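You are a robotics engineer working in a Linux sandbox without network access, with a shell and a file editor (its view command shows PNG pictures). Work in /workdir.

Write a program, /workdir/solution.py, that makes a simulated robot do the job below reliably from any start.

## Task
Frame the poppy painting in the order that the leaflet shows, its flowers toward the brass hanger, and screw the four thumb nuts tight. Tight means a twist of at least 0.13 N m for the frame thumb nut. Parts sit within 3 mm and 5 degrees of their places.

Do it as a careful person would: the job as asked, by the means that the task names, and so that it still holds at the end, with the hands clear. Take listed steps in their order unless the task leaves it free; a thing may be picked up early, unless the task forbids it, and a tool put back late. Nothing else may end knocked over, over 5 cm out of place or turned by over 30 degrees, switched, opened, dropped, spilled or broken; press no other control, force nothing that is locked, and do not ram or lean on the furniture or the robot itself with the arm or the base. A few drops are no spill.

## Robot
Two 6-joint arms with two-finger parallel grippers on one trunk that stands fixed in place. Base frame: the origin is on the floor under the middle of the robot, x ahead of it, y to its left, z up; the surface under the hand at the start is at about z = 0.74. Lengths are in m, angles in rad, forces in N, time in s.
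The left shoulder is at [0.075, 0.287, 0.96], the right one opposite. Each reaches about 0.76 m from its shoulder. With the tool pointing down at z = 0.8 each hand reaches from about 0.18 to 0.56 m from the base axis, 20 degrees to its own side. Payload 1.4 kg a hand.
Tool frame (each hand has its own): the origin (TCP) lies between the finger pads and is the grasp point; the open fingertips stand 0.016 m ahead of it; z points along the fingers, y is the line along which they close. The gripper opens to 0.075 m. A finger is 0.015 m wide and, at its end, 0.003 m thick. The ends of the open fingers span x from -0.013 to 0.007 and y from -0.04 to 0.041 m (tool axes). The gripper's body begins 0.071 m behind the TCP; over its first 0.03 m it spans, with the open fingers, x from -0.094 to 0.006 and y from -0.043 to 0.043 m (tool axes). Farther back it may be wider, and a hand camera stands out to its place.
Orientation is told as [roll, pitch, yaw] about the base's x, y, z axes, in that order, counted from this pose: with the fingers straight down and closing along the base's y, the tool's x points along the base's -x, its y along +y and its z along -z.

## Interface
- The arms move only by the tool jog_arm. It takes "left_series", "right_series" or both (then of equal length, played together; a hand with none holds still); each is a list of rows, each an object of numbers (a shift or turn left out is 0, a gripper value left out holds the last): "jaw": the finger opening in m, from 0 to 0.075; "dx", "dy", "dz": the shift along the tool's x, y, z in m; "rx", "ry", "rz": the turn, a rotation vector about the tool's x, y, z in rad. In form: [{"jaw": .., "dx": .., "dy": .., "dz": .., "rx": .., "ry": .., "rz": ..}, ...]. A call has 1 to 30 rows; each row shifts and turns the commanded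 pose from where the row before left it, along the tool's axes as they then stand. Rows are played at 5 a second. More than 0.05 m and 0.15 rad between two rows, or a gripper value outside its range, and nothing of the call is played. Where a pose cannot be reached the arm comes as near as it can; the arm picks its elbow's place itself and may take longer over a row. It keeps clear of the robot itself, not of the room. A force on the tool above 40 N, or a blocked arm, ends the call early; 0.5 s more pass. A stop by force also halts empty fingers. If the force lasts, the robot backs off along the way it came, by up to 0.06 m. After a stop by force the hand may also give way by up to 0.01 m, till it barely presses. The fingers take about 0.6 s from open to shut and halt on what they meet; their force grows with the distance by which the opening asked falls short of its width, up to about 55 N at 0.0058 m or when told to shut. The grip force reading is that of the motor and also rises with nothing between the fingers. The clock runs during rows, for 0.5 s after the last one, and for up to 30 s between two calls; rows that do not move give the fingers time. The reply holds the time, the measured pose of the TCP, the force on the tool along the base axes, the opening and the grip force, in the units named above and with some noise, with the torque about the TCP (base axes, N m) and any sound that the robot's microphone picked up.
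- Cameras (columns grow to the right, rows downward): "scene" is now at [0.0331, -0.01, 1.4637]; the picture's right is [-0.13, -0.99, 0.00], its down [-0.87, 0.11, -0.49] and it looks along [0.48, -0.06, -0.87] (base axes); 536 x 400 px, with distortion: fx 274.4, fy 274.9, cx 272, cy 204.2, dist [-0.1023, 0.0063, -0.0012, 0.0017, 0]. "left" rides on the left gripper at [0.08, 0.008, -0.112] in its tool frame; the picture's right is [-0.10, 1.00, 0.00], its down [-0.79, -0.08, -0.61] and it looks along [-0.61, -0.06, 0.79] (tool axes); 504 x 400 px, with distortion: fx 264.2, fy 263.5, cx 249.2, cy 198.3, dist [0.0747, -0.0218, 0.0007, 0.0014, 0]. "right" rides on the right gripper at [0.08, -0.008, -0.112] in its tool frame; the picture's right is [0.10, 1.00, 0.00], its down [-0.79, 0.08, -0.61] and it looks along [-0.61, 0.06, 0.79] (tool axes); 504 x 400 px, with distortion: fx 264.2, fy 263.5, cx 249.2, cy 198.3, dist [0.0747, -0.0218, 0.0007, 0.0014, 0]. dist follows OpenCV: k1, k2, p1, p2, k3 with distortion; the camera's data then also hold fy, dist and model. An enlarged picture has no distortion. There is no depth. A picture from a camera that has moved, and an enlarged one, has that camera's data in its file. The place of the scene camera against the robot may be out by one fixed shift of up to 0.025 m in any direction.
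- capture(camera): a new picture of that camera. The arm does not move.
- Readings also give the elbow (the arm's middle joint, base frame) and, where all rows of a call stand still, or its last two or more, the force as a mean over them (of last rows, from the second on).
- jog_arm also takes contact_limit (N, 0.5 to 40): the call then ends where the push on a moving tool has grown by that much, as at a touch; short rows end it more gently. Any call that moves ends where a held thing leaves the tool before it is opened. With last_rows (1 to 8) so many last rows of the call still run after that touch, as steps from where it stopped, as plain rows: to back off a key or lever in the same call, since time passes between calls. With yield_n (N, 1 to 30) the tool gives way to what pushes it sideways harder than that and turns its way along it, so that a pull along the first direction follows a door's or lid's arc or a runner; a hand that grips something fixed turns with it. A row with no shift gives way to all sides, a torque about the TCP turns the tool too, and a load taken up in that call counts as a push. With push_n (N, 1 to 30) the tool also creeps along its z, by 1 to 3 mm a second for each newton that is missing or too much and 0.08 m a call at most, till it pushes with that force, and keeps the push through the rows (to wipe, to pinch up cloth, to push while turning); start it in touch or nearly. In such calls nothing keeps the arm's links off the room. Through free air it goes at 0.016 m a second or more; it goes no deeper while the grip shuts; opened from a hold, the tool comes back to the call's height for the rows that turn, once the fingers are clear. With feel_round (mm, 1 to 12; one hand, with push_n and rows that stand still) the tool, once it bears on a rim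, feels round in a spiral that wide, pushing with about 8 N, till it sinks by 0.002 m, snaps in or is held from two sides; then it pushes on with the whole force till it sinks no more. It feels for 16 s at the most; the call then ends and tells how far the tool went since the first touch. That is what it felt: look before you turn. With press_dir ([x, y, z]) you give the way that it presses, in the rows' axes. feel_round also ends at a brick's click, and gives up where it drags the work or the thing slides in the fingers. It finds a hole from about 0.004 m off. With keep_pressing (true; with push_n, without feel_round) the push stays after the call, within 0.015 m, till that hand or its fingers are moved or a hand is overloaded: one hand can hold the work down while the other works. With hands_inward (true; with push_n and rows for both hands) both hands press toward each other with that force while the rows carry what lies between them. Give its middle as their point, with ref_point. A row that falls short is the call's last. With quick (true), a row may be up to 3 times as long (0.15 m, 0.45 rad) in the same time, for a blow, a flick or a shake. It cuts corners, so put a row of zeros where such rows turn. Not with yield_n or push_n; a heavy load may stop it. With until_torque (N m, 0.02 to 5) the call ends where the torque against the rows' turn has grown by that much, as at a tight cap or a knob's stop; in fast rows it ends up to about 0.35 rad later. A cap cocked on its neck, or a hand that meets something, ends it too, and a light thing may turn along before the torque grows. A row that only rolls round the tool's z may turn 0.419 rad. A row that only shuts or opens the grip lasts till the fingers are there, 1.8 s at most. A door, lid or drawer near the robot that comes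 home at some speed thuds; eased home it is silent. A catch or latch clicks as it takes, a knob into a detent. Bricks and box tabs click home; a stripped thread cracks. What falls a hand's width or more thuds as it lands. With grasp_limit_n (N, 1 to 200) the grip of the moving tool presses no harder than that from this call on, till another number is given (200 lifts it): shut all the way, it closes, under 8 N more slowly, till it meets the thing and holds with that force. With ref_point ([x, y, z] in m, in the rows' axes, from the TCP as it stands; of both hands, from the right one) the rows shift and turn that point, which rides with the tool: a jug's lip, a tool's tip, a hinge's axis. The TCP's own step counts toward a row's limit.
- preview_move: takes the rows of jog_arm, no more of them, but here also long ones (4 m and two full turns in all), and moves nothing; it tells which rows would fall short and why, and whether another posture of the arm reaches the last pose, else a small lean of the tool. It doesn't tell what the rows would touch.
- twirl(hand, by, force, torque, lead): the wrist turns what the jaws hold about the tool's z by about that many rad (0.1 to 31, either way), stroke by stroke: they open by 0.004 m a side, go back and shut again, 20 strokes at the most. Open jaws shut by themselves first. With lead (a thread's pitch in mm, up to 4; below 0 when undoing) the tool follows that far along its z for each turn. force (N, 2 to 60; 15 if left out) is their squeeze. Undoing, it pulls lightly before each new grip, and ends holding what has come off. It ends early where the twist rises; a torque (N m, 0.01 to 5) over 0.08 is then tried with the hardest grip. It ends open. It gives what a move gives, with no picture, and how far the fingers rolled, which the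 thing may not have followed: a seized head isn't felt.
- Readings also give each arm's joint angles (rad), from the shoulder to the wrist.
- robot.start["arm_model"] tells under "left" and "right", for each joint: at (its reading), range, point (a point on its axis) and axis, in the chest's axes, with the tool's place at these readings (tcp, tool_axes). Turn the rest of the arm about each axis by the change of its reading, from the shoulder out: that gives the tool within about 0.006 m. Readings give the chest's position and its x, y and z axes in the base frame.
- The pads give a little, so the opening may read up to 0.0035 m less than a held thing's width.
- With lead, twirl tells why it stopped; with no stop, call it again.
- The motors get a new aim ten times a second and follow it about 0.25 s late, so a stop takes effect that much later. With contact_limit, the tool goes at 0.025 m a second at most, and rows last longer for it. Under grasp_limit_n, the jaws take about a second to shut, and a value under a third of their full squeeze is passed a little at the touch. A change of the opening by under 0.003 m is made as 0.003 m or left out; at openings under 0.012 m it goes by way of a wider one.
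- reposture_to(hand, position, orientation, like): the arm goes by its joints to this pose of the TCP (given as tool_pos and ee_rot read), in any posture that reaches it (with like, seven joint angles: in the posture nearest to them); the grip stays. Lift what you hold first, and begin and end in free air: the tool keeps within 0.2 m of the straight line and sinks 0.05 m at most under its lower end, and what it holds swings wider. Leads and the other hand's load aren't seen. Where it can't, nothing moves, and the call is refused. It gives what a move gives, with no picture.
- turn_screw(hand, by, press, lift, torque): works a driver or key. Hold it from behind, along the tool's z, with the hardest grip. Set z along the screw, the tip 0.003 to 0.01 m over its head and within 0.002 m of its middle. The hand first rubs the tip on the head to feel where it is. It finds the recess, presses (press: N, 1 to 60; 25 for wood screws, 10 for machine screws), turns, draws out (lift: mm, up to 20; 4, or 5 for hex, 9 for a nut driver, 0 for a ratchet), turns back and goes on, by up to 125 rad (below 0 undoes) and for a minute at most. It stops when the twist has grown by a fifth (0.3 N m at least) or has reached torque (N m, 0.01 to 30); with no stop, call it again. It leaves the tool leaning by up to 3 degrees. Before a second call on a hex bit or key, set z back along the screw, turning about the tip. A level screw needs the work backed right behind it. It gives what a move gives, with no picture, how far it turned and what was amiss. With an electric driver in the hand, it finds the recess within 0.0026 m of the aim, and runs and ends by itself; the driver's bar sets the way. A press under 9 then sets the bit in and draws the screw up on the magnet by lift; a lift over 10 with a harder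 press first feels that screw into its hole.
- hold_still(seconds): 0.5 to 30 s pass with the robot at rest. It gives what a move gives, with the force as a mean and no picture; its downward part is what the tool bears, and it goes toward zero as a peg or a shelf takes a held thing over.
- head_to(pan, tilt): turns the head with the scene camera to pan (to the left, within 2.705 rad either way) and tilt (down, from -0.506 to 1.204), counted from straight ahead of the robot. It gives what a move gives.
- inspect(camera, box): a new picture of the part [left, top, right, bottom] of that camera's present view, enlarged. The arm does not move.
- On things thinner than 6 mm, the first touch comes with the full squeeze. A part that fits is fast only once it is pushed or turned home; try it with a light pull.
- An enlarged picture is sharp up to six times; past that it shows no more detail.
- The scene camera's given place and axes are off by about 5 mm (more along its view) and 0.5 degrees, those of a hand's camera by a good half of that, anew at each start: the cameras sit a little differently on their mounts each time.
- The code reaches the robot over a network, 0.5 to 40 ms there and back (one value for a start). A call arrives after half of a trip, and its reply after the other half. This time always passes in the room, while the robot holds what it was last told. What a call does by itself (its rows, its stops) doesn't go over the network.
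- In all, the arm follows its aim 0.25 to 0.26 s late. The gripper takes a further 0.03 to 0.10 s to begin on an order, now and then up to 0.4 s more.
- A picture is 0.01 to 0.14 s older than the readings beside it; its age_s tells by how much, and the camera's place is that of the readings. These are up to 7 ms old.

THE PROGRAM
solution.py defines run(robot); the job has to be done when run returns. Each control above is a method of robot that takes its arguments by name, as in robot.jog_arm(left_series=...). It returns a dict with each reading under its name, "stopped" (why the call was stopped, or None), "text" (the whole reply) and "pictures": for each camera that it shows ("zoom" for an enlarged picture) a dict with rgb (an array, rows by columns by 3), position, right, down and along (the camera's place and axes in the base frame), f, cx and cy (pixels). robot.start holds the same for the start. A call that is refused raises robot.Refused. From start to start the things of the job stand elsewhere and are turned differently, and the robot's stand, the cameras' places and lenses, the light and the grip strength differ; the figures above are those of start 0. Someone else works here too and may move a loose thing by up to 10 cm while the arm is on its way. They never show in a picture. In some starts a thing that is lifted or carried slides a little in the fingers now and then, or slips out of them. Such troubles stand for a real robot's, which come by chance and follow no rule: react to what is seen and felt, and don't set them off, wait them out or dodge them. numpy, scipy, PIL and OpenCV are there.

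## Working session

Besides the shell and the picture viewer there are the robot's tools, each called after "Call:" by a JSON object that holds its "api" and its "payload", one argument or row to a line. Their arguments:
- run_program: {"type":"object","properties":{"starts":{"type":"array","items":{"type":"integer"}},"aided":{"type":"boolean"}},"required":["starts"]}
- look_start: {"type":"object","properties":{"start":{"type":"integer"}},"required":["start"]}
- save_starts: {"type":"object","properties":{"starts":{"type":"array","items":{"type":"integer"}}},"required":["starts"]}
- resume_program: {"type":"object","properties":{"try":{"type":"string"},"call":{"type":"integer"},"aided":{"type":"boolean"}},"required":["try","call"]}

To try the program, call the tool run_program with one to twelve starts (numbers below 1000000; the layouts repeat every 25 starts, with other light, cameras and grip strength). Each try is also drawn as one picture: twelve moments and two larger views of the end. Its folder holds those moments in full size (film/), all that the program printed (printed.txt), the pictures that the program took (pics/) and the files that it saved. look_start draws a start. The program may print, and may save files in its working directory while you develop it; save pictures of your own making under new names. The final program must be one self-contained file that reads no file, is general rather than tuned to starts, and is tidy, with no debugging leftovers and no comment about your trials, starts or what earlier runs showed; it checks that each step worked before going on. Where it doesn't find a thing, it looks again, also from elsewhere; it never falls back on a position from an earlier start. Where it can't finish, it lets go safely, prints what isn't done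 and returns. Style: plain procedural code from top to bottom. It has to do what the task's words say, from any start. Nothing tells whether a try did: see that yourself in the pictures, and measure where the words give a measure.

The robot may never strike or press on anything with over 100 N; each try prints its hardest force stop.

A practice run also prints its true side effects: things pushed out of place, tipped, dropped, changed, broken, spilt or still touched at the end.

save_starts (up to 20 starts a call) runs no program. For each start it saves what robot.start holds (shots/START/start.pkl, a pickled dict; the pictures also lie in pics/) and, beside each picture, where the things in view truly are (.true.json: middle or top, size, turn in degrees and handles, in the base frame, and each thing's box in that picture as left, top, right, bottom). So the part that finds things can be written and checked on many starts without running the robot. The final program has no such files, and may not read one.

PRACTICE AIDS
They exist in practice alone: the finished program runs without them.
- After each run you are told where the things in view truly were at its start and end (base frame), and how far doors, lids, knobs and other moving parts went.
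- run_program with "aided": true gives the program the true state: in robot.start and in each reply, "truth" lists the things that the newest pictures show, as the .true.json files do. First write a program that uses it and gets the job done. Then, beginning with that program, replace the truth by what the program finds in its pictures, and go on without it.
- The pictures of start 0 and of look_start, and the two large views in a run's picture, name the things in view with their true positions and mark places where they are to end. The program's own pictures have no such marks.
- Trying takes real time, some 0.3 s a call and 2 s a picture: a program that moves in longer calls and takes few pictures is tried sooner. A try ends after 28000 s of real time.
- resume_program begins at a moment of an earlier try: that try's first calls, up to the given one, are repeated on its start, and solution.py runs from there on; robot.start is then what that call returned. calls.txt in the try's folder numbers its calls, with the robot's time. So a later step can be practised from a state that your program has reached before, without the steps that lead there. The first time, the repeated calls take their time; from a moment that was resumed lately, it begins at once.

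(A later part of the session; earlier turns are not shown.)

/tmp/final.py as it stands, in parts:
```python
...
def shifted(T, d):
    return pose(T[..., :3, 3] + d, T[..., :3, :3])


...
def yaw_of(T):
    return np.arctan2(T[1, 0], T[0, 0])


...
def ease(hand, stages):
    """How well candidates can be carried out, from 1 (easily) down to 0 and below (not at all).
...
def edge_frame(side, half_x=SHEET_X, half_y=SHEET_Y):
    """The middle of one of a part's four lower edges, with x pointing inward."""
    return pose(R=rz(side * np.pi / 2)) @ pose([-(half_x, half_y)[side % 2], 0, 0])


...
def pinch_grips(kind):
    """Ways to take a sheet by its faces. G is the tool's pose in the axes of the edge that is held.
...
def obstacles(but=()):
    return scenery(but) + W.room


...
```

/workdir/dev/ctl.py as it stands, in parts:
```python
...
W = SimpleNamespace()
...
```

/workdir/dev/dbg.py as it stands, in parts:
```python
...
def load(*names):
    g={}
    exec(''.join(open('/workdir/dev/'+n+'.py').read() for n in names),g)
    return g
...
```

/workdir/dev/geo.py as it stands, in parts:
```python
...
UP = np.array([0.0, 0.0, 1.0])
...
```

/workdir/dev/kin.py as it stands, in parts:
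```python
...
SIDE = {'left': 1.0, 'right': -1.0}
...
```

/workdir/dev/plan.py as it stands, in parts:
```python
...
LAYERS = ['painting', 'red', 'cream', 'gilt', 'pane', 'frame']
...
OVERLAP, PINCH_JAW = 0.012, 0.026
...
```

```bash
cd /workdir/dev && cat find.py shove.py trail.py res.sh; ls /workdir; ls /workdir/runs 2>/dev/null | tail -30
```

```text
# ---------------------------------------------------------------- finding the parts on the table

CELL, MAP_LEVEL = 0.002, TABLE + REST_H + 0.003
GRID = np.stack(np.meshgrid(np.arange(0.13, 0.9, CELL), np.arange(-0.66, 0.62, CELL), indexing='ij'), -1)


def from_above(views, z):
    """The table seen from above at a height: the log of each cell's colour over the bare table's."""
    X = np.dstack([GRID, np.full(GRID.shape[:2], z)])
    image, best = np.zeros(X.shape, np.float32), np.zeros(X.shape[:2])
    for view in views:
        uv, size = project(view, X), np.array(view['rgb'].shape[1::-1])
        merit = view['f'][0] * np.clip(np.minimum(uv, size - 1 - uv).min(-1), 0, 30)
        colour = np.log(sample(cv2.GaussianBlur(view['rgb'], (0, 0), 0.6), uv) + 4)
        both = (merit > 0) & (best > 0) & (image[..., 1] > 4.2)
        if both.any():
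            colour += np.median((image - colour)[both], 0)
        image, best = np.where((merit > best)[..., None], colour, image), np.maximum(best, merit)
    x, y = GRID[..., 0] - 0.5, GRID[..., 1]
    waves = np.stack([1 + 0 * x, x, y, x * x, x * y, y * y], -1)
    middle = (np.abs(x) < 0.25) & (np.abs(y) < 0.42)
    table = np.median(image[middle], 0)
    for limit in (0.25, 0.16, 0.12):
        change = image - table
        bare = (np.abs(change.mean(-1)) < limit) & (np.ptp(change, axis=-1) < limit) & (np.abs(y) < 0.55) & (x < 0.35)
        table = waves @ np.linalg.lstsq(waves[bare][::7], image[bare][::7], rcond=None)[0]
    return (image - table).astype(np.float32)


def evidence(image):
    """How much each cell looks like each material, from 0 to 1."""
    r, g, b = np.moveaxis(image, -1, 0)
    green = g - r - cv2.medianBlur(g - r, 5)
    return {'red': ramp(r - g, 0.55, 0.85), 'yellow': ramp(g - b, 0.45, 0.8), 'blue': ramp(b - r, 0.8, 1.2),
            'white': ramp(b, -0.05, 0.15) * ramp(b - r, 0.05, 0.14),
            'walnut': ramp(-g, 0.45, 0.75) * ramp(r - g, 0.05, 0.2) * ramp(g - r, -0.8, -0.6),
            'green': ramp(green, 0.02, 0.1) * ramp(g - r, 0.02, 0.1)}


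def cells_in(T, cells=GRID):
    """The sizes of the x and the y of cells, in a part's axes."""
    return np.moveaxis(np.abs((cells - T[:2, 3]) @ T[:2, :2]), -1, 0)


def pattern(kind, yaw):
    """Weights that sum a part's material where it should be, less where it should not."""
    half = int((0.03 if kind == 'nut' else 0.135) / CELL)
    x, y = cells_in(pose(R=rz(yaw)), (np.stack(np.mgrid[-half:half + 1, -half:half + 1], -1)) * CELL)
    large = kind in ('frame', 'back')
    depth = np.minimum((FRAME_X if large else SHEET_X) - x, (FRAME_Y if large else SHEET_Y) - y)
    width = {'frame': 0.028, 'back': WALL_W, 'pane': 0.003, 'painting': 0.02}.get(kind) or BORDER.get(kind, [1])[0]
    if kind == 'nut':
        depth = NUT_R - np.hypot(x, y)
    on = (depth > -0.001) & (depth < width)
    outside, inside = (depth < -0.004) & (depth > -0.012), (depth > width + 0.004) & (depth < width + 0.018)
    if kind == 'back':
        gaps = (x < GAP_X) | (y < GAP_Y)
        on, inside = on & ~gaps, (depth > 0) & ((x < GAP_X - 0.005) | (y < GAP_Y - 0.005)) & (depth < width)
    if kind == 'painting':
        on, inside = depth > 0, inside & False
    return (on / on.sum() - 0.7 * outside / outside.sum() - 0.7 * inside / max(inside.sum(), 1)).astype(np.float32)


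def covered(T, half_x, half_y):
    x, y = cells_in(T)
    return (x < half_x) & (y < half_y)


MATERIAL = {'frame': 'walnut', 'back': 'walnut', 'red': 'red', 'gilt': 'yellow', 'cream': 'white', 'painting': 'white',
            'pane': 'green', 'nut': 'yellow'}


def spot(kind, maps, z, allowed=True):
    """The pose at which a part's pattern fits best, and how well, from 0 to 1."""
    best = (0.0, pose())
    for yaw in [0.0] if kind == 'nut' else np.radians(np.arange(0, 180, 2 if kind == 'pane' else 4)):
        score = cv2.filter2D(maps[MATERIAL[kind]], -1, pattern(kind, yaw), borderType=cv2.BORDER_CONSTANT) * allowed
        k = np.unravel_index(score.argmax(), score.shape)
        if score[k] > best[0]:
            best = (score[k], flat(*GRID[k], z, yaw))
    return best


def upright(kind, T, maps, image):
    """The pose turned so that its y points to the hanger or the flowers, and how clearly that shows."""
    if kind == 'back':
        tabs = [maps['yellow'][covered(T @ pose([0, s * (FRAME_Y + 0.014), 0]), 0.014, 0.014)].mean() for s in (1, -1)]
        lead = (tabs[0] - tabs[1]) / 0.15
        if kind in W.parts:
            lead += 0.6 * np.sign(W.parts[kind]['T'][:3, 0] @ T[:3, 0])
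    else:
        inside = covered(T, SHEET_X - 0.008, SHEET_Y - 0.008)
        r, g, b = (image[inside] - np.median(image[inside], 0)).T
        y = (GRID[inside] - T[:2, 3]) @ T[:2, 1]
        lead = np.subtract(*[np.average(y, weights=w + 1e-6) for w in (ramp(r - g, 0.2, 0.5), ramp(g - (r + b) / 2, 0.03, 0.1) * (g > r))]) / 0.008
    return T @ flat(0, 0, 0, np.pi * (lead < 0)), abs(lead)


def footprint(name, margin):
    low, high = corners_of(name)[[0, -1]]
    return covered(W.parts[name]['T'] @ pose((low + high) / 2), *(high - low)[:2] / 2 + margin)


def find_room(maps, free):
    """What the arms keep clear of: the side wall, the leaflet and other people's things."""
    widest = max(apply(W.parts[n]['T'], corners_of(n))[:, 1].max() for n in W.parts)
    room = W.room[:2]
    if not room:
        paper = cv2.morphologyEx(((maps['white'] > 0.5) & free).astype(np.uint8), cv2.MORPH_CLOSE, np.ones((9, 9)))
        paper = cv2.morphologyEx(paper, cv2.MORPH_OPEN, np.ones((7, 45)))
        foot = np.where(paper * (GRID[..., 0] > 0.5) * (np.abs(GRID[..., 1]) < 0.42), GRID[..., 0], 0.9).min(0)
        x, y = foot.min(), GRID[0, foot < foot.min() + 0.04, 1]
        room = [box(pose(), -0.3, 1, max(0.43, widest + 0.02), 1, 0.7, 1.5),
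                box(pose([x - 0.003, 0, TABLE], ry(0.45)), 0, 0.1, y.min() - 0.01, y.max() + 0.01, 0, 0.3)]
    free &= (GRID[..., 0] < room[1]['T'][0, 3]) | (GRID[..., 1] < room[1]['blocks'][0, 1])
    bright = cv2.dilate(((maps['red'] + maps['blue'] > 0.5) & free).astype(np.uint8), np.ones((3, 3)))
    count, labels = cv2.connectedComponents(bright)
    for k in range(1, count):
        middle, size, angle = cv2.minAreaRect(GRID[labels == k].astype(np.float32))
        if min(size) > 0.018:
            a, b = np.array(size) / 2 + 0.02 * np.eye(2)[np.argmax(size)]
            room.append(box(flat(*middle, TABLE, np.radians(angle)), -a, a, -b, b, 0, 0.022))
    return room


def views_of(name, T, views):
    """The enlarged views that show most of a part at a pose."""
    X = apply(T, corners_of(name))
    shown = np.array([in_view(view, project(view, X), 4).mean() for view in views])
    return [views[k] for k in np.argsort(-shown)[:1 if shown.max() == 1 else 3] if shown[k] > 0] or views


def on_ray(points, z):
    """Where the scene camera's rays through points are at a height."""
    eye = W.scene['T'][:3, 3]
    return eye + (points - eye) * (z - eye[2]) / (points[..., 2:] - eye[2])


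def level_scene(views):
    """Correct the scene camera's height and tilt until the parts, by their apparent sizes, lie on the table."""
    middle, rows, heights = np.array([0.45, 0.0, TABLE]), list(np.diag([0.1, 0.25, 0.25])), [0.0] * 3
    for name in ['back'] + LAYERS:
        thing = W.parts[name]
        motion, share, _, _ = align(views_of(name, thing['T'], views), [thing], scenery([name]), thing['T'][:3, 3],
                                    [0.02, 0.02, 0.02, 1e-5, 1e-5, 0.04], (10, 6, 3, 2))
        place = (motion @ thing['T'])[:3, 3]
        rows.append(share * np.r_[1, place[:2] - middle[:2]])
        heights.append(share * (place[2] - thing['T'][2, 3]))
    up, slope_x, slope_y = np.linalg.lstsq(np.array(rows), heights, rcond=None)[0]
    trail('level', np.array(heights[3:]) * 1000, np.array([up, slope_x, slope_y]) * 1000)
    before, after = W.scene['T'], inv(about(middle, turn([slope_y, -slope_x, 0]), up * UP)) @ W.scene['T']
    for thing in scenery():
        uv = project(dict(W.scene, T=before), thing['T'][:3, 3])
        thing['T'] = pose(on_level(dict(W.scene, T=after), uv, thing['T'][2, 3]), thing['T'][:3, :3])
    for view in views + [W.scene]:
        view['T'] = after
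    W.scene_fix = W.scene_fix @ inv(before) @ after


def find_fallen(name, maps):
    """Place a layer that has left its rest. It may lie tilted, on whatever is there. Returns whether it shows."""
    last, material = W.parts[name]['T'], MATERIAL[name]
    middle, spots = np.r_[last[:2, 3], 0], []
    for tilt in lattice((0.17, 0.17), (0.17, 0.17), (0, 1)):
        plane = about(middle, turn(tilt), MAP_LEVEL * UP)
        cells = (on_ray(apply(plane, np.dstack([GRID, 0 * GRID[..., 0]])), MAP_LEVEL)[..., :2] - GRID[0, 0]) / CELL
        score, T = spot(name, {material: sample(maps[material], cells[..., ::-1])}, 0, norm(GRID - middle[:2], axis=-1) < 0.15)
        T = plane @ T @ flat(0, 0, 0, np.pi * (T[:3, 0] @ last[:3, 0] < 0))
        spots.append((score, pose(on_ray(T[:3, 3], TABLE + 0.028), T[:3, :3])))
    spots.sort(key=lambda found: -found[0])
    view = enlarge('scene', apply(spots[0][1], corners_of(name)), 0.2)
    fits = [fit_part(name, last, [view], [0.002, 0.002, 0.001, 0.02, 0.02, 0.02], (6, 4, 3, 2))]
    for _, T in spots[:5]:
        fits.append(fit_part(name, T, [view], [0.02, 0.02, 0.02, 0.1, 0.1, 0.06], (16, 11, 7, 4, 3, 2)))
    trail('FALLEN', name, [round(float(s[0]), 2) for s in spots], [round(float(f.share), 2) for f in fits])
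    best = max(fits, key=lambda fit: fit.share * fit.count * (1.1 if fit is fits[0] else 1))
    for z in (TABLE, TABLE + REST_H):
        if abs(best.T[2, 3] - z) < 0.0045 and best.T[2, 2] > 0.999:
            best = fit_part(name, flat(*on_ray(best.T[:3, 3], z), yaw_of(best.T)), [view], [0.002, 0.002, 0, 0, 0, 0.02], (5, 3, 2))
    trail('fallen at', best.T[:3, 3] * 1000, np.degrees(yaw_of(best.T)), np.degrees(np.arccos(min(best.T[2, 2], 1))))
    true_pose(name)
    return accept(name, best, [view])


def find_parts(views):
    """Place the back and the layers that are still to be laid. Returns the names of those that did not show."""
    image, spots, missing = from_above([W.scene] + views, MAP_LEVEL), {}, []
    maps, free = evidence(image), GRID[..., 0] < 0.78
    names = [n for n in ('frame', 'back', 'red', 'gilt', 'cream', 'painting', 'pane') if n == 'back' or n not in W.touched]
    for name in names:
        score, T = spot('frame' if 'frame' in W.laid else name, maps, TABLE + REST_H * (name in THICK), free)
        if 'frame' in W.laid:
            T[:2, 3] = on_ray(np.r_[T[:2, 3], MAP_LEVEL], TABLE + FRAME_TOP - 0.004)[:2]
        if name in ('back', 'painting'):
            T, lead = upright(name, T, maps, image)
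            score *= lead > 0.5
        trail('spot', name, T[:2, 3] * 1000, np.degrees(yaw_of(T)), score=score)
        if score > (0.2 if name == 'pane' else 0.45):
            spots[name] = T
            W.parts.setdefault(name, part(name, T))
            free &= ~covered(T, *corners_of(name)[0, :2] * -1 + 0.03)
    if not set(names) <= set(W.parts):
        return [name for name in names if name not in spots]
    if 'pane rest' not in W.parts:
        level_scene(views)
        level_scene(views)
    for name in names:
        fits = [fit_part(name, T, views_of(name, T, views), [0.004, 0.004, 0, 0, 0, 0.03], (8, 5, 3, 2))
                for T in [W.parts[name]['T']] + ([spots[name]] if name in spots else [])]
        best = max(fits, key=lambda fit: fit.share)
        if not accept(name, best, views_of(name, best.T, views)):
            missing.append(name)
        if name in THICK:
            W.parts[name + ' rest'] = part('rest', shifted(W.parts[name]['T'], -REST_H * UP))
    for name in [name + ' rest' for name in THICK if name in W.laid]:
        T, shown = W.parts[name]['T'], views_of(name, W.parts[name]['T'], views)
        T = seek(name, shown[0], T, [(0.02, 0.002)] * 2 + [(0, 1)] * 3 + [(0.25, 0.04)], 2)
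        accept(name, fit_part(name, T, shown, [0.002, 0.002, 0, 0, 0, 0.03], (4, 3, 2)), shown)
    return missing + [n for n in LAYERS if n in W.touched and n not in W.laid + held() and not find_fallen(n, maps)]


def stud(k, height=FRAME_TOP):
    return apply(W.parts['back']['T'], SQUARE[k] * [STUD_X, STUD_Y, 0] + height * UP)


def loose_nuts():
    return [name for name in W.parts if W.parts[name]['kind'] == 'nut' and name not in held()]


def note_nuts():
    """The nuts that are on their threads count as a part of the back."""
    W.parts['back']['rods'] = np.vstack([shape_of('back')[1]] + [
        [*(SQUARE[k, :2] * [STUD_X, STUD_Y]), NUT_R, FRAME_TOP + COLLAR_H, FRAME_TOP + NUT_H, PAINT['brass']] for k in W.turned])


def nut_at(foot, reach):
    """The pose of the nut that the scene camera shows near a point: upright, upside down or on its rim. Or None."""
    poses = [pose(foot), pose(foot + NUT_H * UP, ry(np.pi))]
    poses += [pose(foot + NUT_R * UP, rz(k * np.pi / 18) @ ry(np.pi / 2)) @ pose(-NUT_MIDDLE) for k in range(36)]
    view = enlarge('scene', foot)
    T, score = match_nut(view, poses, reach)
    height = next(P[2, 3] for P in poses if np.allclose(P[:3, :3], T[:3, :3]))
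    trail('nut at', foot * 1000, (on_ray(T[:3, 3], height) - foot) * 1000, T[:3, 2], np.array([match_nut(view, P, reach)[1] for P in (poses[:1], poses[1:2], poses[2:])]), score=score, views=[view], things=([part('nut', T)], []))
    return pose(on_ray(T[:3, 3], height), T[:3, :3]) if score > 0.5 else None


def find_nuts(views):
    """Place the loose nuts, and what else stands about. Returns the names of the nuts that did not show."""
    for name in loose_nuts():
        del W.parts[name]
    for k in [k for k in W.turned if k not in W.tight and nut_at(stud(k, FRAME_TOP + 0.003), 0.005) is None]:
        del W.turned[k]
        note_nuts()
    middle, B, eye = 0.009, W.parts['back']['T'], W.scene['T'][:3, 3]
    maps = evidence(from_above([W.scene] + views, TABLE + middle))
    free = ~np.any([footprint(n, 0.008) for n in W.parts if W.parts[n]['kind'] != 'rest'], 0)
    W.room = find_room(maps, free)
    ground, names = scenery(held()), [f'nut {k}' for k in range(4) if f'nut {k}' not in held()][len(W.turned):]
    if 'frame' in W.laid:
        free |= footprint('back', 0.008)
        ground.append(box(B, -SHEET_X, SHEET_X, -SHEET_Y, SHEET_Y, 0, SEAT['pane'] + THICK['pane']))
        brass = [stud(k) for k in W.turned] + [place_of(n) for n in held()] + [apply(B, [0, FRAME_Y + 0.012, -middle])]
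        for foot in brass:
            free &= norm(GRID - on_ray(foot + middle * UP, TABLE + middle)[:2], axis=-1) > 0.018
    for _ in range(12):
        score, T = spot('nut', maps, TABLE + middle, free)
        trail('spot nut', T[:2, 3] * 1000, score=score)
        if not names or score < 0.1:
            break
        ray = T[:3, 3] - eye
        T = nut_at(eye - middle * UP + ray * trace(ground, eye - middle * UP, ray[None])[0], 0.009)
        free &= norm(GRID - (eye + ray)[:2], axis=-1) > 0.01
        if T is not None:
            free &= norm(GRID - on_ray(apply(T, NUT_MIDDLE), TABLE + middle)[:2], axis=-1) > 0.016
            W.parts[names.pop()] = part('nut', T)
    return names


def survey():
    """Find everything in the scene camera's pictures. If something does not show, look from elsewhere."""
    for aside, pan, tilt in ((0, -0.1, 1.04), (0.12, -0.3, 1.15), (-0.35, 0.1, 0.95), (0, -0.1, 1.04)):
        for hand in SIDE:
            park(hand, aside)
        W.robot.head_to(pan=pan, tilt=tilt)
        W.scene = view_of(W.robot.capture(camera='scene')['pictures']['scene'])
        W.scene['T'] = W.scene['T'] @ W.scene_fix
        views = [enlarge('scene', [x, y, TABLE + 0.01] + SQUARE * [0.18, 0.19, 0])
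                 for x in (0.34, 0.66) for y in (0.29, -0.08, -0.45)]
        missing = find_parts(views)
        unknown = [name for name in missing if name not in W.parts]
        missing += [] if unknown else find_nuts(views)
        trail('SURVEY', missing, views=[W.scene], things=(scenery(), []))
        if not missing:
            break
    if unknown:
        raise Setback('cannot find the ' + ', the '.join(unknown))


# ---------------------------------------------------------------- sliding the back to where the hands can work

SLIDE_STEP = np.array([0.0125, 0.0125, np.pi / 24])


def route(ending, judge):
    """The cheapest way to slide the back between the other things, as poses.

    ending gives a cost for stopping at each of many poses, and judge a further one for the best place at each turn.
    """
    B = W.parts['back']['T']
    axes = [np.arange(-16, 9), np.arange(-20, 21), np.arange(-24, 24)]
    x, y, yaw = np.moveaxis(np.stack(np.meshgrid(*axes, indexing='ij'), -1) * SLIDE_STEP + [*B[:2, 3], yaw_of(B)], -1, 0)
    poses = pose(np.stack([x, y, TABLE + 0 * x], -1), spin(2, yaw))
    free = np.min([distance(np.dstack([GRID, np.full(GRID.shape[:2], TABLE + z)]), obstacles(['back']) + [STAND])
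                   for z in (0.005, 0.0155)], 0).astype(np.float32)
    foot = np.vstack([lattice((0.5, 1 / 16), (0.5, 1 / 12)) * [2 * FRAME_X, 2 * FRAME_Y],
                      [[s * 0.012, FRAME_Y + 0.024] for s in (1, -1)]])
    room = np.zeros(x.shape)
    for k in range(x.shape[2]):
        cells = (poses[:, :, k, None, :2, 3] + foot @ poses[0, 0, k, :2, :2].T - GRID[0, 0]) / CELL
        room[:, :, k] = sample(free, cells[..., ::-1]).min(-1)
    nearest = np.minimum(*[reach_to(hand, poses[..., :3, 3]) for hand in SIDE])
    toll = 1 + 4 * (np.maximum(0.018 - room, 0) / 0.012) ** 3 + (np.maximum(nearest - 0.59, 0) / 0.015) ** 2
    index, links = np.arange(x.size).reshape(x.shape), []
    for move in itertools.product((-1, 0, 1), repeat=3):
        a, b = index[1:-1, 1:-1].ravel(), np.roll(index, move, (0, 1, 2))[1:-1, 1:-1].ravel()
        links.append([norm(move * SLIDE_STEP * [1, 1, 0.08]) * (toll.flat[a] + toll.flat[b]) / 2, a, b])
    weights, a, b = map(np.concatenate, zip(*links))
    cost, before = dijkstra(sparse.csr_matrix((weights, (a, b)), (x.size,) * 2), True, index[16, 20, 24], True)
    cost = cost.reshape(x.shape) + ending(poses) + 0.03 * toll
    ends = [index[..., k].flat[cost[..., k].argmin()] for k in range(0, x.shape[2], 2)]
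    path = [min(ends, key=lambda end: cost.flat[end] + judge(poses.reshape(-1, 4, 4)[end]))]
    while before[path[-1]] >= 0:
        path.append(before[path[-1]])
    path = np.column_stack([x.flat[path[::-1]], y.flat[path[::-1]], np.unwrap(yaw.flat[path[::-1]])])
    path[1:-1] = (path[:-2] + 2 * path[1:-1] + path[2:]) / 4
    return np.array([flat(px, py, TABLE, angle) for px, py, angle in path])


def longest_slide(path):
    """The hand and the grip that can follow a path farthest, and the number of its poses."""
    framed = 'frame' in W.laid
    grips = border_grips('frame' if framed else 'back')
    G = np.array([shifted(grip.T, WALL_H * framed * UP) for grip in grips])
    costs, best = np.array([grip.cost for grip in grips]), (-1, None, None, 0, 0)
    for hand in SIDE:
        poses = path @ G[:, None]
        score = ease(hand, [(poses, grips[0].width + 0.01, obstacles(['back'])), (shifted(poses, 0.04 * UP), 0, None)])
        score = np.minimum.accumulate(score, 1)
        merit = np.where(score > 0.1, np.arange(len(path)) + 2 * score - 2 * costs[:, None] + 0.5 * (hand == W.last), -1)
        k, last = np.unravel_index(merit.argmax(), merit.shape)
        if merit[k, last] > best[0]:
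            best = (merit[k, last], hand, G[k], grips[k].width, last + 1)
    return best[1:]


def slide_back(ending, judge):
    """Slide the back, empty or framed, in as many grips as it takes, to where the cost of ending is low."""
    for _ in range(5):
        path = route(ending, judge)
        hand, G, width, count = longest_slide(path)
        trail('SLIDE', hand, count, len(path), path[-1][:2, 3] * 1000, np.degrees(yaw_of(path[-1])))
        if count < 2:
            return
        grip_border(hand, 'back', G, width, 40)
        through(hand, [T for A, B in zip(path, path[1:count]) for T in steps(A @ G, B @ G, 0.012)])
        set_jaw(hand, width + 0.01, 3)
        W.arms[hand].load = None
        W.parts['back']['T'] = flat(*place_of('back')[:2], TABLE, yaw_of(W.parts['back']['T']))
        rise(hand, 0.05)
        survey()
        true_pose('back')
        if count == len(path):
            return

import pickle, time
_T=dict(n=0,t0=time.time(),log=open('trail.txt','w'))
np.set_printoptions(precision=2,suppress=True,linewidth=220)
def _draw(view,things,others):
    im=np.clip(view['rgb'],0,255).astype(np.uint8)[:,:,::-1].copy()
    if view['blind'] is not None:
        cs,_=cv2.findContours((view['blind']>0).astype(np.uint8),cv2.RETR_LIST,cv2.CHAIN_APPROX_NONE); cv2.drawContours(im,cs,-1,(255,128,0),1)
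    if things:
        X,n,step=outline(view,things,others)
        if len(X):
            f,st,us=find_edges(view,X,n,step,3)
            for uv,a,b,c in zip(project(view,X),f,st,us):
                if c: cv2.circle(im,tuple(np.round(uv*16).astype(int).tolist()),14,(0,255,0) if b>0.2 and abs(a)<0.9*max(1,view['f'][0]/900) else (0,0,255),-1,cv2.LINE_AA,4)
    return im
def trail(tag,*a,views=None,things=None,**k):
    s=f"[{_T.get('calls',0)} {_T.get('clock',0):.0f}s {time.time()-_T['t0']:.0f}r] {tag} "+' '.join(str(x) for x in a)+' '+' '.join(f'{n}={round(float(v),4) if isinstance(v,(float,np.floating)) else v}' for n,v in k.items())
    if views is not None:
        _T['n']+=1; s+=f" pic={_T['n']}"
        ims=[_draw(v,*(things or ([],[]))) for v in views]; H=max(i.shape[0] for i in ims)
        if not _T.get('lean'): pickle.dump((tag,a,[dict(v,rgb=cv2.imencode('.jpg',np.clip(v['rgb'],0,255).astype(np.uint8),[cv2.IMWRITE_JPEG_QUALITY,98,cv2.IMWRITE_JPEG_SAMPLING_FACTOR,cv2.IMWRITE_JPEG_SAMPLING_FACTOR_444])[1],blind=None if v['blind'] is None else np.packbits(v['blind']>0)) for v in views],things,{h:(tool(h),m.jaw) for h,m in W.arms.items()}),open(f"v{_T['n']:03d}.pkl",'wb'))
        cv2.imwrite(f"v{_T['n']:03d}.jpg",np.hstack([cv2.copyMakeBorder(i,0,H-i.shape[0],0,0,0) for i in ims]))
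    _T['log'].write(s+'\n'); _T['log'].flush()
class Spy:
    def __init__(s,r): s._r=r; s.start=r.start; s.Refused=r.Refused
    def __getattr__(s,n):
        f=getattr(s._r,n)
        def call(**k):
            r=f(**k); _T['calls']=_T.get('calls',0)+1; _T['clock']=r.get('clock',_T.get('clock',0)); _T['last']=r if 'right_moment' in r else _T.get('last')
            if n in('capture','inspect'):
                for c,p in r.get('pictures',{}).items(): p['src']=(_T['calls'],k.get('camera'),n)
            if r.get('truth') is not None: _T['truth']=r['truth']
            if 'sound' in r['text'] or 'heard' in r['text']: trail('SOUND',[l for l in r['text'].split('\n') if 'sound' in l or 'heard' in l])
            return r
        return call
_view_of=view_of
def view_of(p): return dict(_view_of(p),src=p.get('src'))
_KIND={'frame back':'back','poppy painting':'painting','red window mount':'red','cream window mount':'cream','gilt slip':'gilt','acrylic pane':'pane','walnut frame':'frame','frame thumb nut':'nut'}
def _truth():
    if W.robot.start.get('truth') is None: return [],None
    tr=W.robot.inspect(camera='scene',box=[0,0,536,400]).get('truth') or []
    b=[t for t in tr if t['name']=='frame back']
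    return tr,(flat(*b[0]['centre'][:2],0.74,np.radians(b[0]['yaw']))@pose([0,-0.012,0]) if b else None)
def true_pose(name):
    tr,B=_truth()
    for t in tr:
        if _KIND.get(t['name'])==name:
            trail('TRUE',name,t['centre'],'yaw',t['yaw'],'tilt',t['tilt'],t['foot_top_z'],'in back',None if B is None else (apply(inv(B),t['centre'])*1000).round(1),'back',None if B is None else ((B[:2,3]*1000).round(),np.degrees(yaw_of(B)).round().item()))
def true_nut(near,k):
    tr,B=_truth(); nuts=[t for t in tr if t['name']=='frame thumb nut']
    if nuts and B is not None:
        S=apply(B,SQUARE[k]*[STUD_X,STUD_Y,0]); t=min(nuts,key=lambda t:norm(np.array(t['centre'][:2])-S[:2]))
        trail('TRUE nut',t['centre'],'yaw',t['yaw'],'tilt',t['tilt'],t['foot_top_z'],'back',(B[:2,3]*1000).round(),np.degrees(yaw_of(B)).round())

def mark(tag):
    d={k:v for k,v in vars(W).items() if k!='robot'}
    pickle.dump((d,_T.get('calls',0)),open(f"mark_{tag}.pkl",'wb')); trail('MARK',tag,'call',_T.get('calls',0))
def unmark(robot,run,tag):
    import glob
    d,_T['calls']=pickle.load(open(sorted(glob.glob(f'/workdir/runs/{run}*'))[0]+f'/mark_{tag}.pkl','rb')); vars(W).update(d); W.robot=Spy(robot)
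    if run<'035':
        for t in list(W.parts.values())+W.room:
            for b in list(t['blocks'])+t['filling']: b[6:]=np.where(b[6:]==10,11,b[6:])
            for b in t['rods']: b[5]=11 if b[5]==10 else b[5]
        for a in W.arms.values(): a.adrift=False
        if 'pane' in W.laid:
            dull = {PAINT['red']: 'glazed red', PAINT['cream']: 'glazed cream', PAINT['table']: 'glazed cream'}
            back=W.parts['back']; back['filling'] = [np.r_[b[:6], [PAINT[dull.get(paint, 'unsure')] for paint in b[6:]]] for b in back['filling']]
    if run<'036': W.room=W.room[1:]
    if run<'039':
        W.touched=set(n for n in W.laid if n in LAYERS)|set(held()); W.laid=[n for n in W.laid if n in LAYERS]
        if tag.startswith('setback') and len(W.laid)<6: W.touched.add(LAYERS[len(W.laid)])
    return W.robot
#!/bin/bash
# res.sh RUN TAG [extra python line]
cat > res.py <<P

def run(robot):
    robot = unmark(robot, '$1', '$2')
    try:
        ${3:-pass}
        work()
        print('The painting is framed and the four nuts are tight.')
    except Setback as trouble:
        print('Stopped', trouble)
    trail('END', W.laid, W.tight, W.setbacks)
P
./mk.sh geo kin vis ctl plan act find shove lay nut trail main res; grep "MARK $2 " ../runs/$1/trail.txt
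__pycache__
dev
pics
runs
shots
solution.py
start0
038_start112
039_start100
040_start101
040_start104
040_start105
040_start106
040_start107
040_start112
040_start113
040_start114
040_start115
040_start116
040_start117
040_start118
041_start116
042_start116
043_start116
044_start104
045_start107
045_start116
045_start119
045_start120
045_start121
045_start122
045_start123
045_start124
045_start125
045_start126
045_start127
045_start128
```

```bash
cd /workdir/runs/045_start121 && grep -n "MARK\|WAY\|SETBACK\|scooped\|nipped\|closed\|FALLEN\|fallen\|TRUE pane\|END" trail.txt | cut -c1-230; cd /workdir/dev; cat dbg.py | head -50; cat /tmp/pin.py
```

```text
50:[39 62s 103r] MARK ready call 39 
51:[39 62s 118r] WAYS [0.05, 0.01, -0.02, 0.03, 0.2, 0.01] 
52:[39 62s 120r] MARK placed call 39 
53:[39 62s 121r] WAY painting right 0.949914738243641 2 [38.   22.   18.   44.    0.46] 0.0 
60:[46 77s 133r] scooped [ 1.57 -0.02  2.4  -4.26 -6.59  2.36] 
61:[48 80s 136r] nipped 0.011 0.012375427518080608 
62:[50 85s 141r] closed 0.0022 
72:[57 93s 153r] MARK painting_over call 57 
74:[64 109s 171r] MARK painting_laid call 64 
90:[71 119s 189r] MARK painting call 71 
91:[71 119s 190r] WAY red left 0.9923598775598299 1 [] 0.007640122440170118 
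113:[84 149s 221r] MARK red_over call 84 
115:[89 164s 243r] MARK red_laid call 89 
128:[96 172s 254r] MARK red call 96 
129:[96 172s 255r] WAY cream right 0.9923598775598299 1 [] 0.007640122440170118 
152:[110 207s 294r] MARK cream_over call 110 
154:[115 221s 318r] MARK cream_laid call 115 
167:[122 230s 330r] MARK cream call 122 
168:[122 230s 331r] WAY gilt right 0.9642802448803403 1 [] 0.06571975511965976 
193:[136 261s 368r] MARK gilt_over call 136 
195:[141 275s 399r] MARK gilt_laid call 141 
208:[148 284s 415r] MARK gilt call 148 
209:[148 284s 416r] WAY pane right 0.8343872155911556 0 [50.   14.   22.   44.    0.46] 0.08000000000000002 
218:[155 298s 426r] scooped [-0.18  1.36  0.79 -4.86 -1.53  2.87] 
220:[157 301s 429r] nipped 0.0 0.016301043111130523 
221:[159 305s 432r] closed 0.0 
222:[159 305s 432r] SETBACK the fingers missed the pane 
223:[159 305s 432r] MARK setback0 call 159 
233:[174 319s 489r] FALLEN pane [0.74, 0.53, 0.44, 0.43, 0.36, 0.34, 0.31, 0.3, 0.22] [0.47, 1.0, 1.0, 1.0, 1.0, 0.7] 
234:[174 319s 489r] fallen at [288.28 323.36 754.  ] 80.84379221859919 3.078324659199975e-06 
235:[175 319s 489r] TRUE pane [0.277, 0.315, 0.755] yaw -99.0 tilt 0 [0.754, 0.756] in back [-300.  -125.6   15. ] back (array([413.,  20.]), -88.0) 
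247:[179 319s 498r] SETBACK no hand can bring the pane to the back 
248:[179 319s 498r] MARK setback1 call 179 
257:[188 341s 527r] FALLEN pane [0.74, 0.51, 0.46, 0.44, 0.37, 0.33, 0.33, 0.31, 0.26] [1.0, 1.0, 1.0, 1.0, 1.0, 1.0] 
258:[188 341s 528r] fallen at [288.28 323.36 754.  ] 80.84531083009092 3.078324659199975e-06 
259:[189 341s 528r] TRUE pane [0.277, 0.315, 0.755] yaw -99.0 tilt 0 [0.754, 0.756] in back [-300.  -125.6   15. ] back (array([413.,  20.]), -88.0) 
271:[193 341s 534r] SETBACK no hand can bring the pane to the back 
272:[193 341s 534r] MARK setback2 call 193 
281:[202 361s 576r] FALLEN pane [0.74, 0.51, 0.46, 0.44, 0.37, 0.33, 0.33, 0.31, 0.26] [1.0, 1.0, 1.0, 1.0, 1.0, 1.0] 
282:[202 361s 576r] fallen at [288.28 323.37 754.  ] 80.84755703499721 3.1945284701301985e-06 
283:[203 361s 576r] TRUE pane [0.277, 0.315, 0.755] yaw -99.0 tilt 0 [0.754, 0.756] in back [-300.  -125.6   15. ] back (array([413.,  20.]), -88.0) 
295:[207 361s 583r] SETBACK no hand can bring the pane to the back 
296:[207 361s 583r] MARK setback3 call 207 
305:[216 382s 620r] FALLEN pane [0.74, 0.51, 0.46, 0.44, 0.37, 0.33, 0.33, 0.31, 0.26] [1.0, 1.0, 1.0, 1.0, 1.0, 1.0] 
306:[216 382s 620r] fallen at [288.28 323.36 754.  ] 80.84476373185133 3.306651113363206e-06 
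307:[217 382s 621r] TRUE pane [0.277, 0.315, 0.755] yaw -99.0 tilt 0 [0.754, 0.756] in back [-300.  -125.6   15. ] back (array([413.,  20.]), -88.0) 
319:[221 382s 632r] SETBACK no hand can bring the pane to the back 
320:[221 382s 632r] MARK setback4 call 221 
321:[221 382s 632r] END ['painting', 'red', 'cream', 'gilt'] [] 5 
import json,sys,glob,pickle
import numpy as np, cv2
from util import loadpic,grid
np.set_printoptions(precision=4,suppress=True,linewidth=180)
def load(*names):
    g={}
    exec(''.join(open('/workdir/dev/'+n+'.py').read() for n in names),g)
    return g
def draw(g,view,things,others=[],s=1.0):
    im=cv2.resize(np.clip(view['rgb'],0,255).astype(np.uint8)[:,:,::-1].copy(),None,fx=s,fy=s,interpolation=cv2.INTER_CUBIC)
    X,n,step=g['outline'](view,things,others)
    if len(X):
        f,st,us=g['find_edges'](view,X,n,step,3)
        for uv,a,b,c in zip(g['project'](view,X),f,st,us):
            col=(255,0,255) if not c else (0,255,0) if b>0.2 and abs(a)<0.9 else (0,0,255)
            cv2.circle(im,tuple(np.round(((uv+0.5)*s-0.5)*16).astype(int).tolist()),16,col,-1,cv2.LINE_AA,4)
    return im

def loadv(run,n):
    tag,a,views,things,tools=pickle.load(open(sorted(glob.glob(f'/workdir/runs/{run}*'))[0]+f'/v{n:03d}.pkl','rb'))
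    for v in views:
        v['rgb']=cv2.imdecode(v['rgb'],1).astype(np.float32)
        if v['blind'] is not None: v['blind']=np.unpackbits(v['blind']).reshape(v['rgb'].shape[:2]).astype(np.float32)
    return tag,a,views,things,tools

def tile(ims,cols,f='/tmp/a.png'):
    W_=max(i.shape[1] for i in ims); H=max(i.shape[0] for i in ims)
    ims=[cv2.copyMakeBorder(i,0,H-i.shape[0],0,W_-i.shape[1],0) for i in ims]
    while len(ims)%cols: ims.append(ims[0]*0)
    cv2.imwrite(f,np.vstack([np.hstack(ims[i:i+cols]) for i in range(0,len(ims),cols)]))
import re,glob,sys
rows=[]
for f in sorted(glob.glob('/workdir/runs/0[34]*/trail.txt')):
    L=open(f).read().split('\n')
    for i,l in enumerate(L):
        m=re.search(r'WAY (painting|pane) (\w+) ([-\d.]+) (\d) \[([^\]]*)\] ([\d.]+)',l)
        if m:
            nxt=L[i+1:i+22]; sc=ni=cl=''; st=''
            for n in nxt:
                if 'WAY ' in n: break
                if 'scooped' in n and not sc: sc=n.split('scooped')[1].strip()
                if 'nipped' in n and not ni: ni=' '.join('%.1f'%(float(x)*1000) for x in n.split('nipped')[1].split())
                if 'closed' in n and not cl: cl='%.1f'%(float(n.split('closed')[1])*1000)
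                if 'stopped' in n and not cl: st+=' STOP'
            a=[float(x) for x in m[5].split()]
            rows.append((a[0],m[1],f.split('/')[3],m[2],'%.2f'%float(m[3]),m[4],a[1:],'%.2f'%float(m[6]),sc,'nip',ni,'cl',cl,st))
for r in sorted(rows): print(*r)
```

```bash
cd /workdir/dev; sed -n 1,140p vis.py
```

```text
# ---------------------------------------------------------------- the parts
# Each part has x along its long side and its origin in the middle of its underside.

COLOURS = {
    'table': (165, 148, 104), 'board': (152, 112, 58), 'walnut': (88, 54, 37), 'red': (170, 48, 40),
    'cream': (205, 197, 165), 'gilt': (188, 138, 28), 'rail': (175, 124, 76), 'brass': (172, 122, 28),
    'glass': (88, 132, 102), 'glazed red': (100, 66, 54), 'glazed cream': (132, 124, 97), 'unsure': (165, 148, 104)}
PAINT = {name: i for i, name in enumerate(COLOURS)}
LOG_COLOUR = np.log(np.array(list(COLOURS.values()), float))

SHEET_X, SHEET_Y = 0.075, 0.055
FRAME_X, FRAME_Y, FRAME_H = 0.096, 0.076, 0.012
WINDOW_X, WINDOW_Y = 0.068, 0.048
FLOOR_H, WALL_H, WALL_W, GAP_X, GAP_Y = 0.008, 0.023, 0.02, 0.022, 0.019
FRAME_TOP = WALL_H + FRAME_H
STUD_X, STUD_Y, STUD_R, STUD_H = 0.085, 0.065, 0.0025, 0.045
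REST_H = 0.014
NUT_R, NUT_H, COLLAR_R, COLLAR_H, HOLE_R = 0.011, 0.013, 0.0062, 0.004, 0.0029
NUT_MIDDLE = (COLLAR_H + NUT_H) / 2 * UP
BORDER = {'red': (0.021, 0.020), 'cream': (0.017, 0.016), 'gilt': (0.011, 0.011)}
THICK = {'painting': 0.003, 'red': 0.003, 'cream': 0.003, 'gilt': 0.003, 'pane': 0.002}
CORNERS = [(1, 1), (-1, 1), (-1, -1), (1, -1)]
SQUARE = np.array([[i, j, 0.0] for i, j in CORNERS])
CIRCLE = np.array([rz(k * np.pi / 18)[:, 0] for k in range(36)])


def block(x0, x1, y0, y1, z0, z1, top, side=None):
    return [min(x0, x1), min(y0, y1), z0, max(x0, x1), max(y0, y1), z1, PAINT[top], PAINT[side or top]]


def ring(a, b, c, d, h, top, side=None):
    return ([block(-a, a, s * d, s * b, 0, h, top, side) for s in (1, -1)]
            + [block(s * c, s * a, -d, d, 0, h, top, side) for s in (1, -1)])


def shape_of(kind):
    """Blocks and upright rods (x, y, radius, foot, top, paint) that make up a part."""
    blocks, rods = [], []
    if kind == 'back':
        blocks = [block(-FRAME_X, FRAME_X, -FRAME_Y, FRAME_Y, 0, FLOOR_H, 'board', 'unsure'),
                  block(-0.012, 0.012, FRAME_Y, FRAME_Y + 0.024, 0, 0.002, 'unsure')]
        for i, j in CORNERS:
            blocks.append(block(i * GAP_X, i * FRAME_X, j * (FRAME_Y - WALL_W), j * FRAME_Y, FLOOR_H, WALL_H, 'walnut'))
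            blocks.append(block(i * (FRAME_X - WALL_W), i * FRAME_X, j * GAP_Y, j * FRAME_Y, FLOOR_H, WALL_H, 'walnut'))
            rods.append([i * STUD_X, j * STUD_Y, STUD_R, WALL_H, STUD_H - 0.0018, PAINT['brass']])
    elif kind == 'frame':
        blocks = ring(FRAME_X, FRAME_Y, WINDOW_X, WINDOW_Y, FRAME_H, 'walnut')
    elif kind == 'painting':
        blocks = [block(-SHEET_X, SHEET_X, -SHEET_Y, SHEET_Y, 0, THICK[kind], 'cream', 'table')]
    elif kind == 'pane':
        blocks = ring(SHEET_X, SHEET_Y, SHEET_X - 0.0015, SHEET_Y - 0.0015, THICK[kind], 'glass')
    elif kind in BORDER:
        blocks = ring(SHEET_X, SHEET_Y, SHEET_X - BORDER[kind][0], SHEET_Y - BORDER[kind][1], THICK[kind], kind,
                      'table')
    elif kind == 'rest':
        blocks = [block(s * 0.027, s * 0.043, -0.053, 0.053, 0, REST_H, 'rail') for s in (1, -1)]
        blocks.append(block(-0.027, 0.027, -0.008, 0.008, 0, 0.006, 'rail'))
    elif kind == 'nut':
        rods = [[0, 0, NUT_R, COLLAR_H, NUT_H, PAINT['brass']], [0, 0, COLLAR_R, 0, COLLAR_H, PAINT['unsure']]]
    return np.array(blocks).reshape(-1, 8), np.array(rods).reshape(-1, 6)


def part(kind, T):
    """A part at a pose. Its filling is what lies in it: that hides things, but its outline is not looked for."""
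    blocks, rods = shape_of(kind)
    return {'kind': kind, 'T': T, 'blocks': blocks, 'rods': rods, 'filling': []}


def box(T, *sides):
    return dict(part('box', T), blocks=np.array([block(*sides, 'unsure')]))


# ---------------------------------------------------------------- pictures

GAMMA = 2.2


def view_of(picture):
    """A picture with its camera's pose as a matrix."""
    axes = np.column_stack([picture['right'], picture['down'], picture['along']])
    return {'rgb': np.asarray(picture['rgb'], np.float32), 'T': pose(picture['position'], turn(turn_of(axes))),
            'f': np.array([picture['f'], picture.get('fy', picture['f'])]),
            'c': np.array([picture['cx'], picture['cy']]), 'dist': picture.get('dist'), 'blind': None}


def bend(view, xy):
    if view['dist'] is None:
        return xy
    k1, k2, p1, p2, k3 = view['dist']
    x, y = xy[..., 0], xy[..., 1]
    r = np.minimum(x * x + y * y, 2.2)
    s = 1 + k1 * r + k2 * r * r + k3 * r ** 3
    return np.stack([x * s + 2 * p1 * x * y + p2 * (r + 2 * x * x), y * s + p1 * (r + 2 * y * y) + 2 * p2 * x * y], -1)


def project(view, X):
    d = apply(inv(view['T']), X)
    return bend(view, d[..., :2] / np.maximum(d[..., 2:], 1e-3)) * view['f'] + view['c']


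def rays(view, uv):
    seen = (np.asarray(uv, float) - view['c']) / view['f']
    xy = seen
    for _ in range(0 if view['dist'] is None else 10):
        xy = xy + seen - bend(view, xy)
    d = np.concatenate([xy, np.ones_like(xy[..., :1])], -1) @ view['T'][:3, :3].T
    return d / norm(d, axis=-1, keepdims=True)


def on_level(view, uv, z):
    d, eye = rays(view, uv), view['T'][:3, 3]
    return eye + d * ((z - eye[2]) / d[..., 2:])


def in_view(view, uv, margin=0):
    size = np.array(view['rgb'].shape[1::-1])
    return ((uv >= margin) & (uv <= size - 1 - margin)).all(-1)


def sample(image, uv):
    maps = np.asarray(uv, np.float32).reshape(uv.shape[0], -1, 2)
    out = cv2.remap(image, maps, None, cv2.INTER_LINEAR, borderMode=cv2.BORDER_REPLICATE)
    return out.reshape(uv.shape[:-1] + image.shape[2:])


def trace(things, eye, d):
    """Distance and paint of the first surface along each ray."""
    far = np.where(d[:, 2] < -1e-6, (TABLE - eye[2]) / np.minimum(d[:, 2], -1e-6), 9.0)
    paint = np.full(len(d), PAINT['table'])
    for thing in things:
        o, v = apply(inv(thing['T']), eye), d @ thing['T'][:3, :3] + 1e-12
        for b in list(thing['blocks']) + thing['filling']:
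            t0, t1 = (b[:3] - o) / v, (b[3:6] - o) / v
            enter = np.minimum(t0, t1)
            t = enter.max(1)
            hit = (t <= np.maximum(t0, t1).min(1)) & (t > 0) & (t < far)
            far = np.where(hit, t, far)
            paint = np.where(hit, np.where(enter.argmax(1) == 2, b[6], b[7]), paint)
        for x, y, r, z0, z1, colour in thing['rods']:
```

```bash
cd /workdir/dev; python3 /tmp/pin.py | awk '$1>=44' | cut -c1-200; cat > t51.py <<'E'
from dbg import *
import pickle
g=load('geo','kin','vis','ctl','plan','act','find','shove','lay','nut')
g['trail']=lambda *a,**k:None
globals().update(g)
def um(run,tag):
    d,_=pickle.load(open(sorted(glob.glob(f'/workdir/runs/{run}*'))[0]+f'/mark_{tag}.pkl','rb')); vars(W).update(d)
for run,tag,name in [('045_start121','gilt','pane'),('045_start121','setback1','pane'),('040_start106','gilt','pane'),('040_start106','placed','painting')]:
    um(run,tag)
    print(run,tag,W.parts[name]['T'][:3,3],np.degrees(yaw_of(W.parts[name]['T'])),'rest',W.parts[name+' rest']['T'][:3,3],np.degrees(yaw_of(W.parts[name+' rest']['T'])))
    T,things=W.parts[name]['T'],obstacles(LAYERS[:LAYERS.index(name)+1])
    grips=pinch_grips(name)
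    for hand in SIDE:
        low=T@np.array([x.scoops for x in grips]); out=shifted(low,-0.018*(T@np.array([edge_frame(x.side) for x in grips]))[:,None,:3,0])
        e=ease(hand,[(low,PINCH_JAW,things),(out,PINCH_JAW,things),(shifted(out,0.04*UP),0,None)])
        for side in range(4):
            m=np.array([x.side==side for x in grips])
            print(hand,side,e[m].max(0).round(2))
E
python3 t51.py
```

```text
44.0 painting 038_start105 right 0.93 1 [27.0, 18.0, 38.0, 0.46] 0.00 [ 2.02  1.87 -0.71 -0.7   1.26 -7.46] nip 10.0 14.6 cl 2.2 
44.0 painting 038_start106 right 0.93 1 [22.0, 22.0, 44.0, 0.46] 0.00 [ 2.1   1.19 -0.39 -4.78  0.34 -1.39] nip 6.7 14.6 cl 2.1 
44.0 painting 040_start105 right 0.93 1 [27.0, 18.0, 38.0, 0.46] 0.00 [ 1.94  1.45 -1.22 -0.3   1.65 -8.63] nip 11.2 14.6 cl 2.0 
44.0 painting 040_start106 right 0.93 1 [22.0, 22.0, 44.0, 0.46] 0.00 [ 0.42  3.07 -1.44 -5.76  7.91  0.8 ] nip 6.6 14.6 cl 2.1 
44.0 painting 040_start113 right 0.91 1 [33.0, 18.0, 44.0, 0.46] 0.00 [-0.35  2.8  -0.39 -4.79  1.67 10.43] nip 0.0 14.6 cl 0.0 
44.0 painting 045_start119 right 0.73 1 [27.0, 22.0, 44.0, 0.46] 0.16 [  4.39  -0.4    0.38 -13.09   6.41  -9.21] nip 14.3 14.6 cl 2.0 
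44.0 painting 045_start120 right 0.95 1 [18.0, 22.0, 44.0, 0.46] 0.00 [ 3.5   1.77 -0.22  8.38  2.47 -5.51] nip 11.6 14.6 cl 2.0 
44.0 painting 045_start123 right -0.08 0 [33.0, 18.0, 50.0, 0.46] 0.44 [-1.06 -2.09  2.09 -1.71 -0.88 -1.81] nip 13.1 14.6 cl 1.9 
44.0 pane 038_start111 right 0.98 0 [14.0, 14.0, 44.0, 0.46] 0.00 [-0.44  3.56  2.44  2.9  -5.25 -2.39] nip 13.3 13.6 cl 1.9  STOP
44.0 pane 040_start101 right 0.46 0 [22.0, 14.0, 44.0, 0.46] 0.28 [-3.63  0.89 -0.8   4.68 10.33 15.83] nip 4.6 13.6 cl 1.5 
44.0 pane 040_start118 right 0.68 0 [18.0, 18.0, 44.0, 0.46] 0.24 [ 0.36  1.52  1.48 11.96 -3.69  1.6 ] nip 16.2 13.6 cl 1.5 
44.0 pane 045_start120 left 0.83 3 [33.0, 18.0, 44.0, 0.46] 0.08 [-0.37  0.72  0.08  0.11  4.13 -2.41] nip 11.6 13.6 cl 1.7  STOP
44.0 pane 045_start126 right 0.40 0 [18.0, 14.0, 44.0, 0.46] 0.18 [-2.06  0.85  2.39  4.61 -1.19  7.23] nip 6.9 13.6 cl 1.8 
50.0 painting 038_start106 right 0.83 1 [22.0, 22.0, 44.0, 0.46] 0.08 [ 0.98  1.39 -0.28 -0.44 -2.37  1.34] nip 15.3 17.3 cl 0.0  STOP
50.0 painting 040_start106 right 0.83 1 [22.0, 22.0, 44.0, 0.46] 0.08 [ 0.24 -0.04 -0.14 -1.3   1.32  7.31] nip 15.1 17.3 cl 0.0  STOP
50.0 pane 032_start21 right 0.80 0 [14.0, 22.0, 44.0, 0.46] 0.08 [-0.18  0.36 -0.16 -3.64  1.29  0.19] nip 14.9 16.3 cl 1.7 
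50.0 pane 045_start121 right 0.83 0 [14.0, 22.0, 44.0, 0.46] 0.08 [-0.18  1.36  0.79 -4.86 -1.53  2.87] nip 0.0 16.3 cl 0.0  STOP
045_start121 gilt [0.2824 0.2963 0.754 ] 84.44209796329385 rest [0.2824 0.2963 0.74  ] 84.44209796329385
left 0 [-0.02 -0.    0.26  0.72  1.  ]
left 1 [-1.1  -0.8  -0.5  -0.12  0.14]
left 2 [-0.01 -0.01 -0.01 -0.01 -0.13]
left 3 [-0.03 -0.01 -0.07 -0.07 -0.03]
right 0 [-0.    0.19  0.68  1.    1.  ]
right 1 [-1.27 -1.07 -0.84 -0.54 -0.21]
right 2 [-12.45 -12.05 -11.63 -11.09 -10.52]
right 3 [-0.4  -0.41 -0.42 -0.44 -0.  ]
045_start121 setback1 [0.2883 0.3234 0.754 ] 80.84379221859919 rest [0.2824 0.2963 0.74  ] 84.44209796329385
left 0 [-0.02 -0.06 -0.04 -0.09 -0.02]
left 1 [-0.82 -0.5  -0.19 -0.01  0.22]
left 2 [-0.01 -0.   -0.05 -0.01 -0.04]
left 3 [-0.16 -0.   -0.05 -0.03 -0.07]
right 0 [-0.02 -0.08 -0.04 -0.03 -0.09]
right 1 [-1.33 -1.18 -1.01 -0.77 -0.51]
right 2 [-13.92 -13.54 -13.13 -12.61 -12.06]
right 3 [-0.09 -0.07 -0.05 -0.04 -0.04]
040_start106 gilt [0.402  0.2717 0.754 ] 83.8954171109536 rest [0.402  0.2717 0.74  ] 83.8954171109536
left 0 [1. 1. 1. 1. 1.]
left 1 [-3.47 -3.24 -3.01 -2.73 -2.43]
left 2 [-0.01 -0.51 -0.04 -0.15 -0.17]
left 3 [-0.09 -0.04  0.18  0.44  0.85]
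right 0 [1. 1. 1. 1. 1.]
right 1 [-4.53 -4.44 -4.27 -3.7  -3.15]
right 2 [-12.51 -12.09 -11.65 -11.08 -10.48]
right 3 [-0.01 -0.    0.35  0.84  0.95]
040_start106 placed [ 0.589  -0.2644  0.754 ] -91.1976911677123 rest [ 0.589  -0.2644  0.74  ] -91.1976911677123
left 0 [-0.   -0.02 -0.   -0.24 -0.23]
left 1 [-0.07 -0.04 -0.   -0.02 -0.02]
left 2 [-12.28 -11.74 -11.21 -10.58  -9.97]
left 3 [-11.58 -11.03 -10.49  -9.87  -9.26]
right 0 [-0.18 -0.31 -0.06 -0.41 -0.  ]
right 1 [-0.04 -0.04  0.35  0.94  1.  ]
right 2 [0.92 1.   1.   1.   1.  ]
right 3 [-9.24 -8.87 -8.49 -7.99 -7.47]
```

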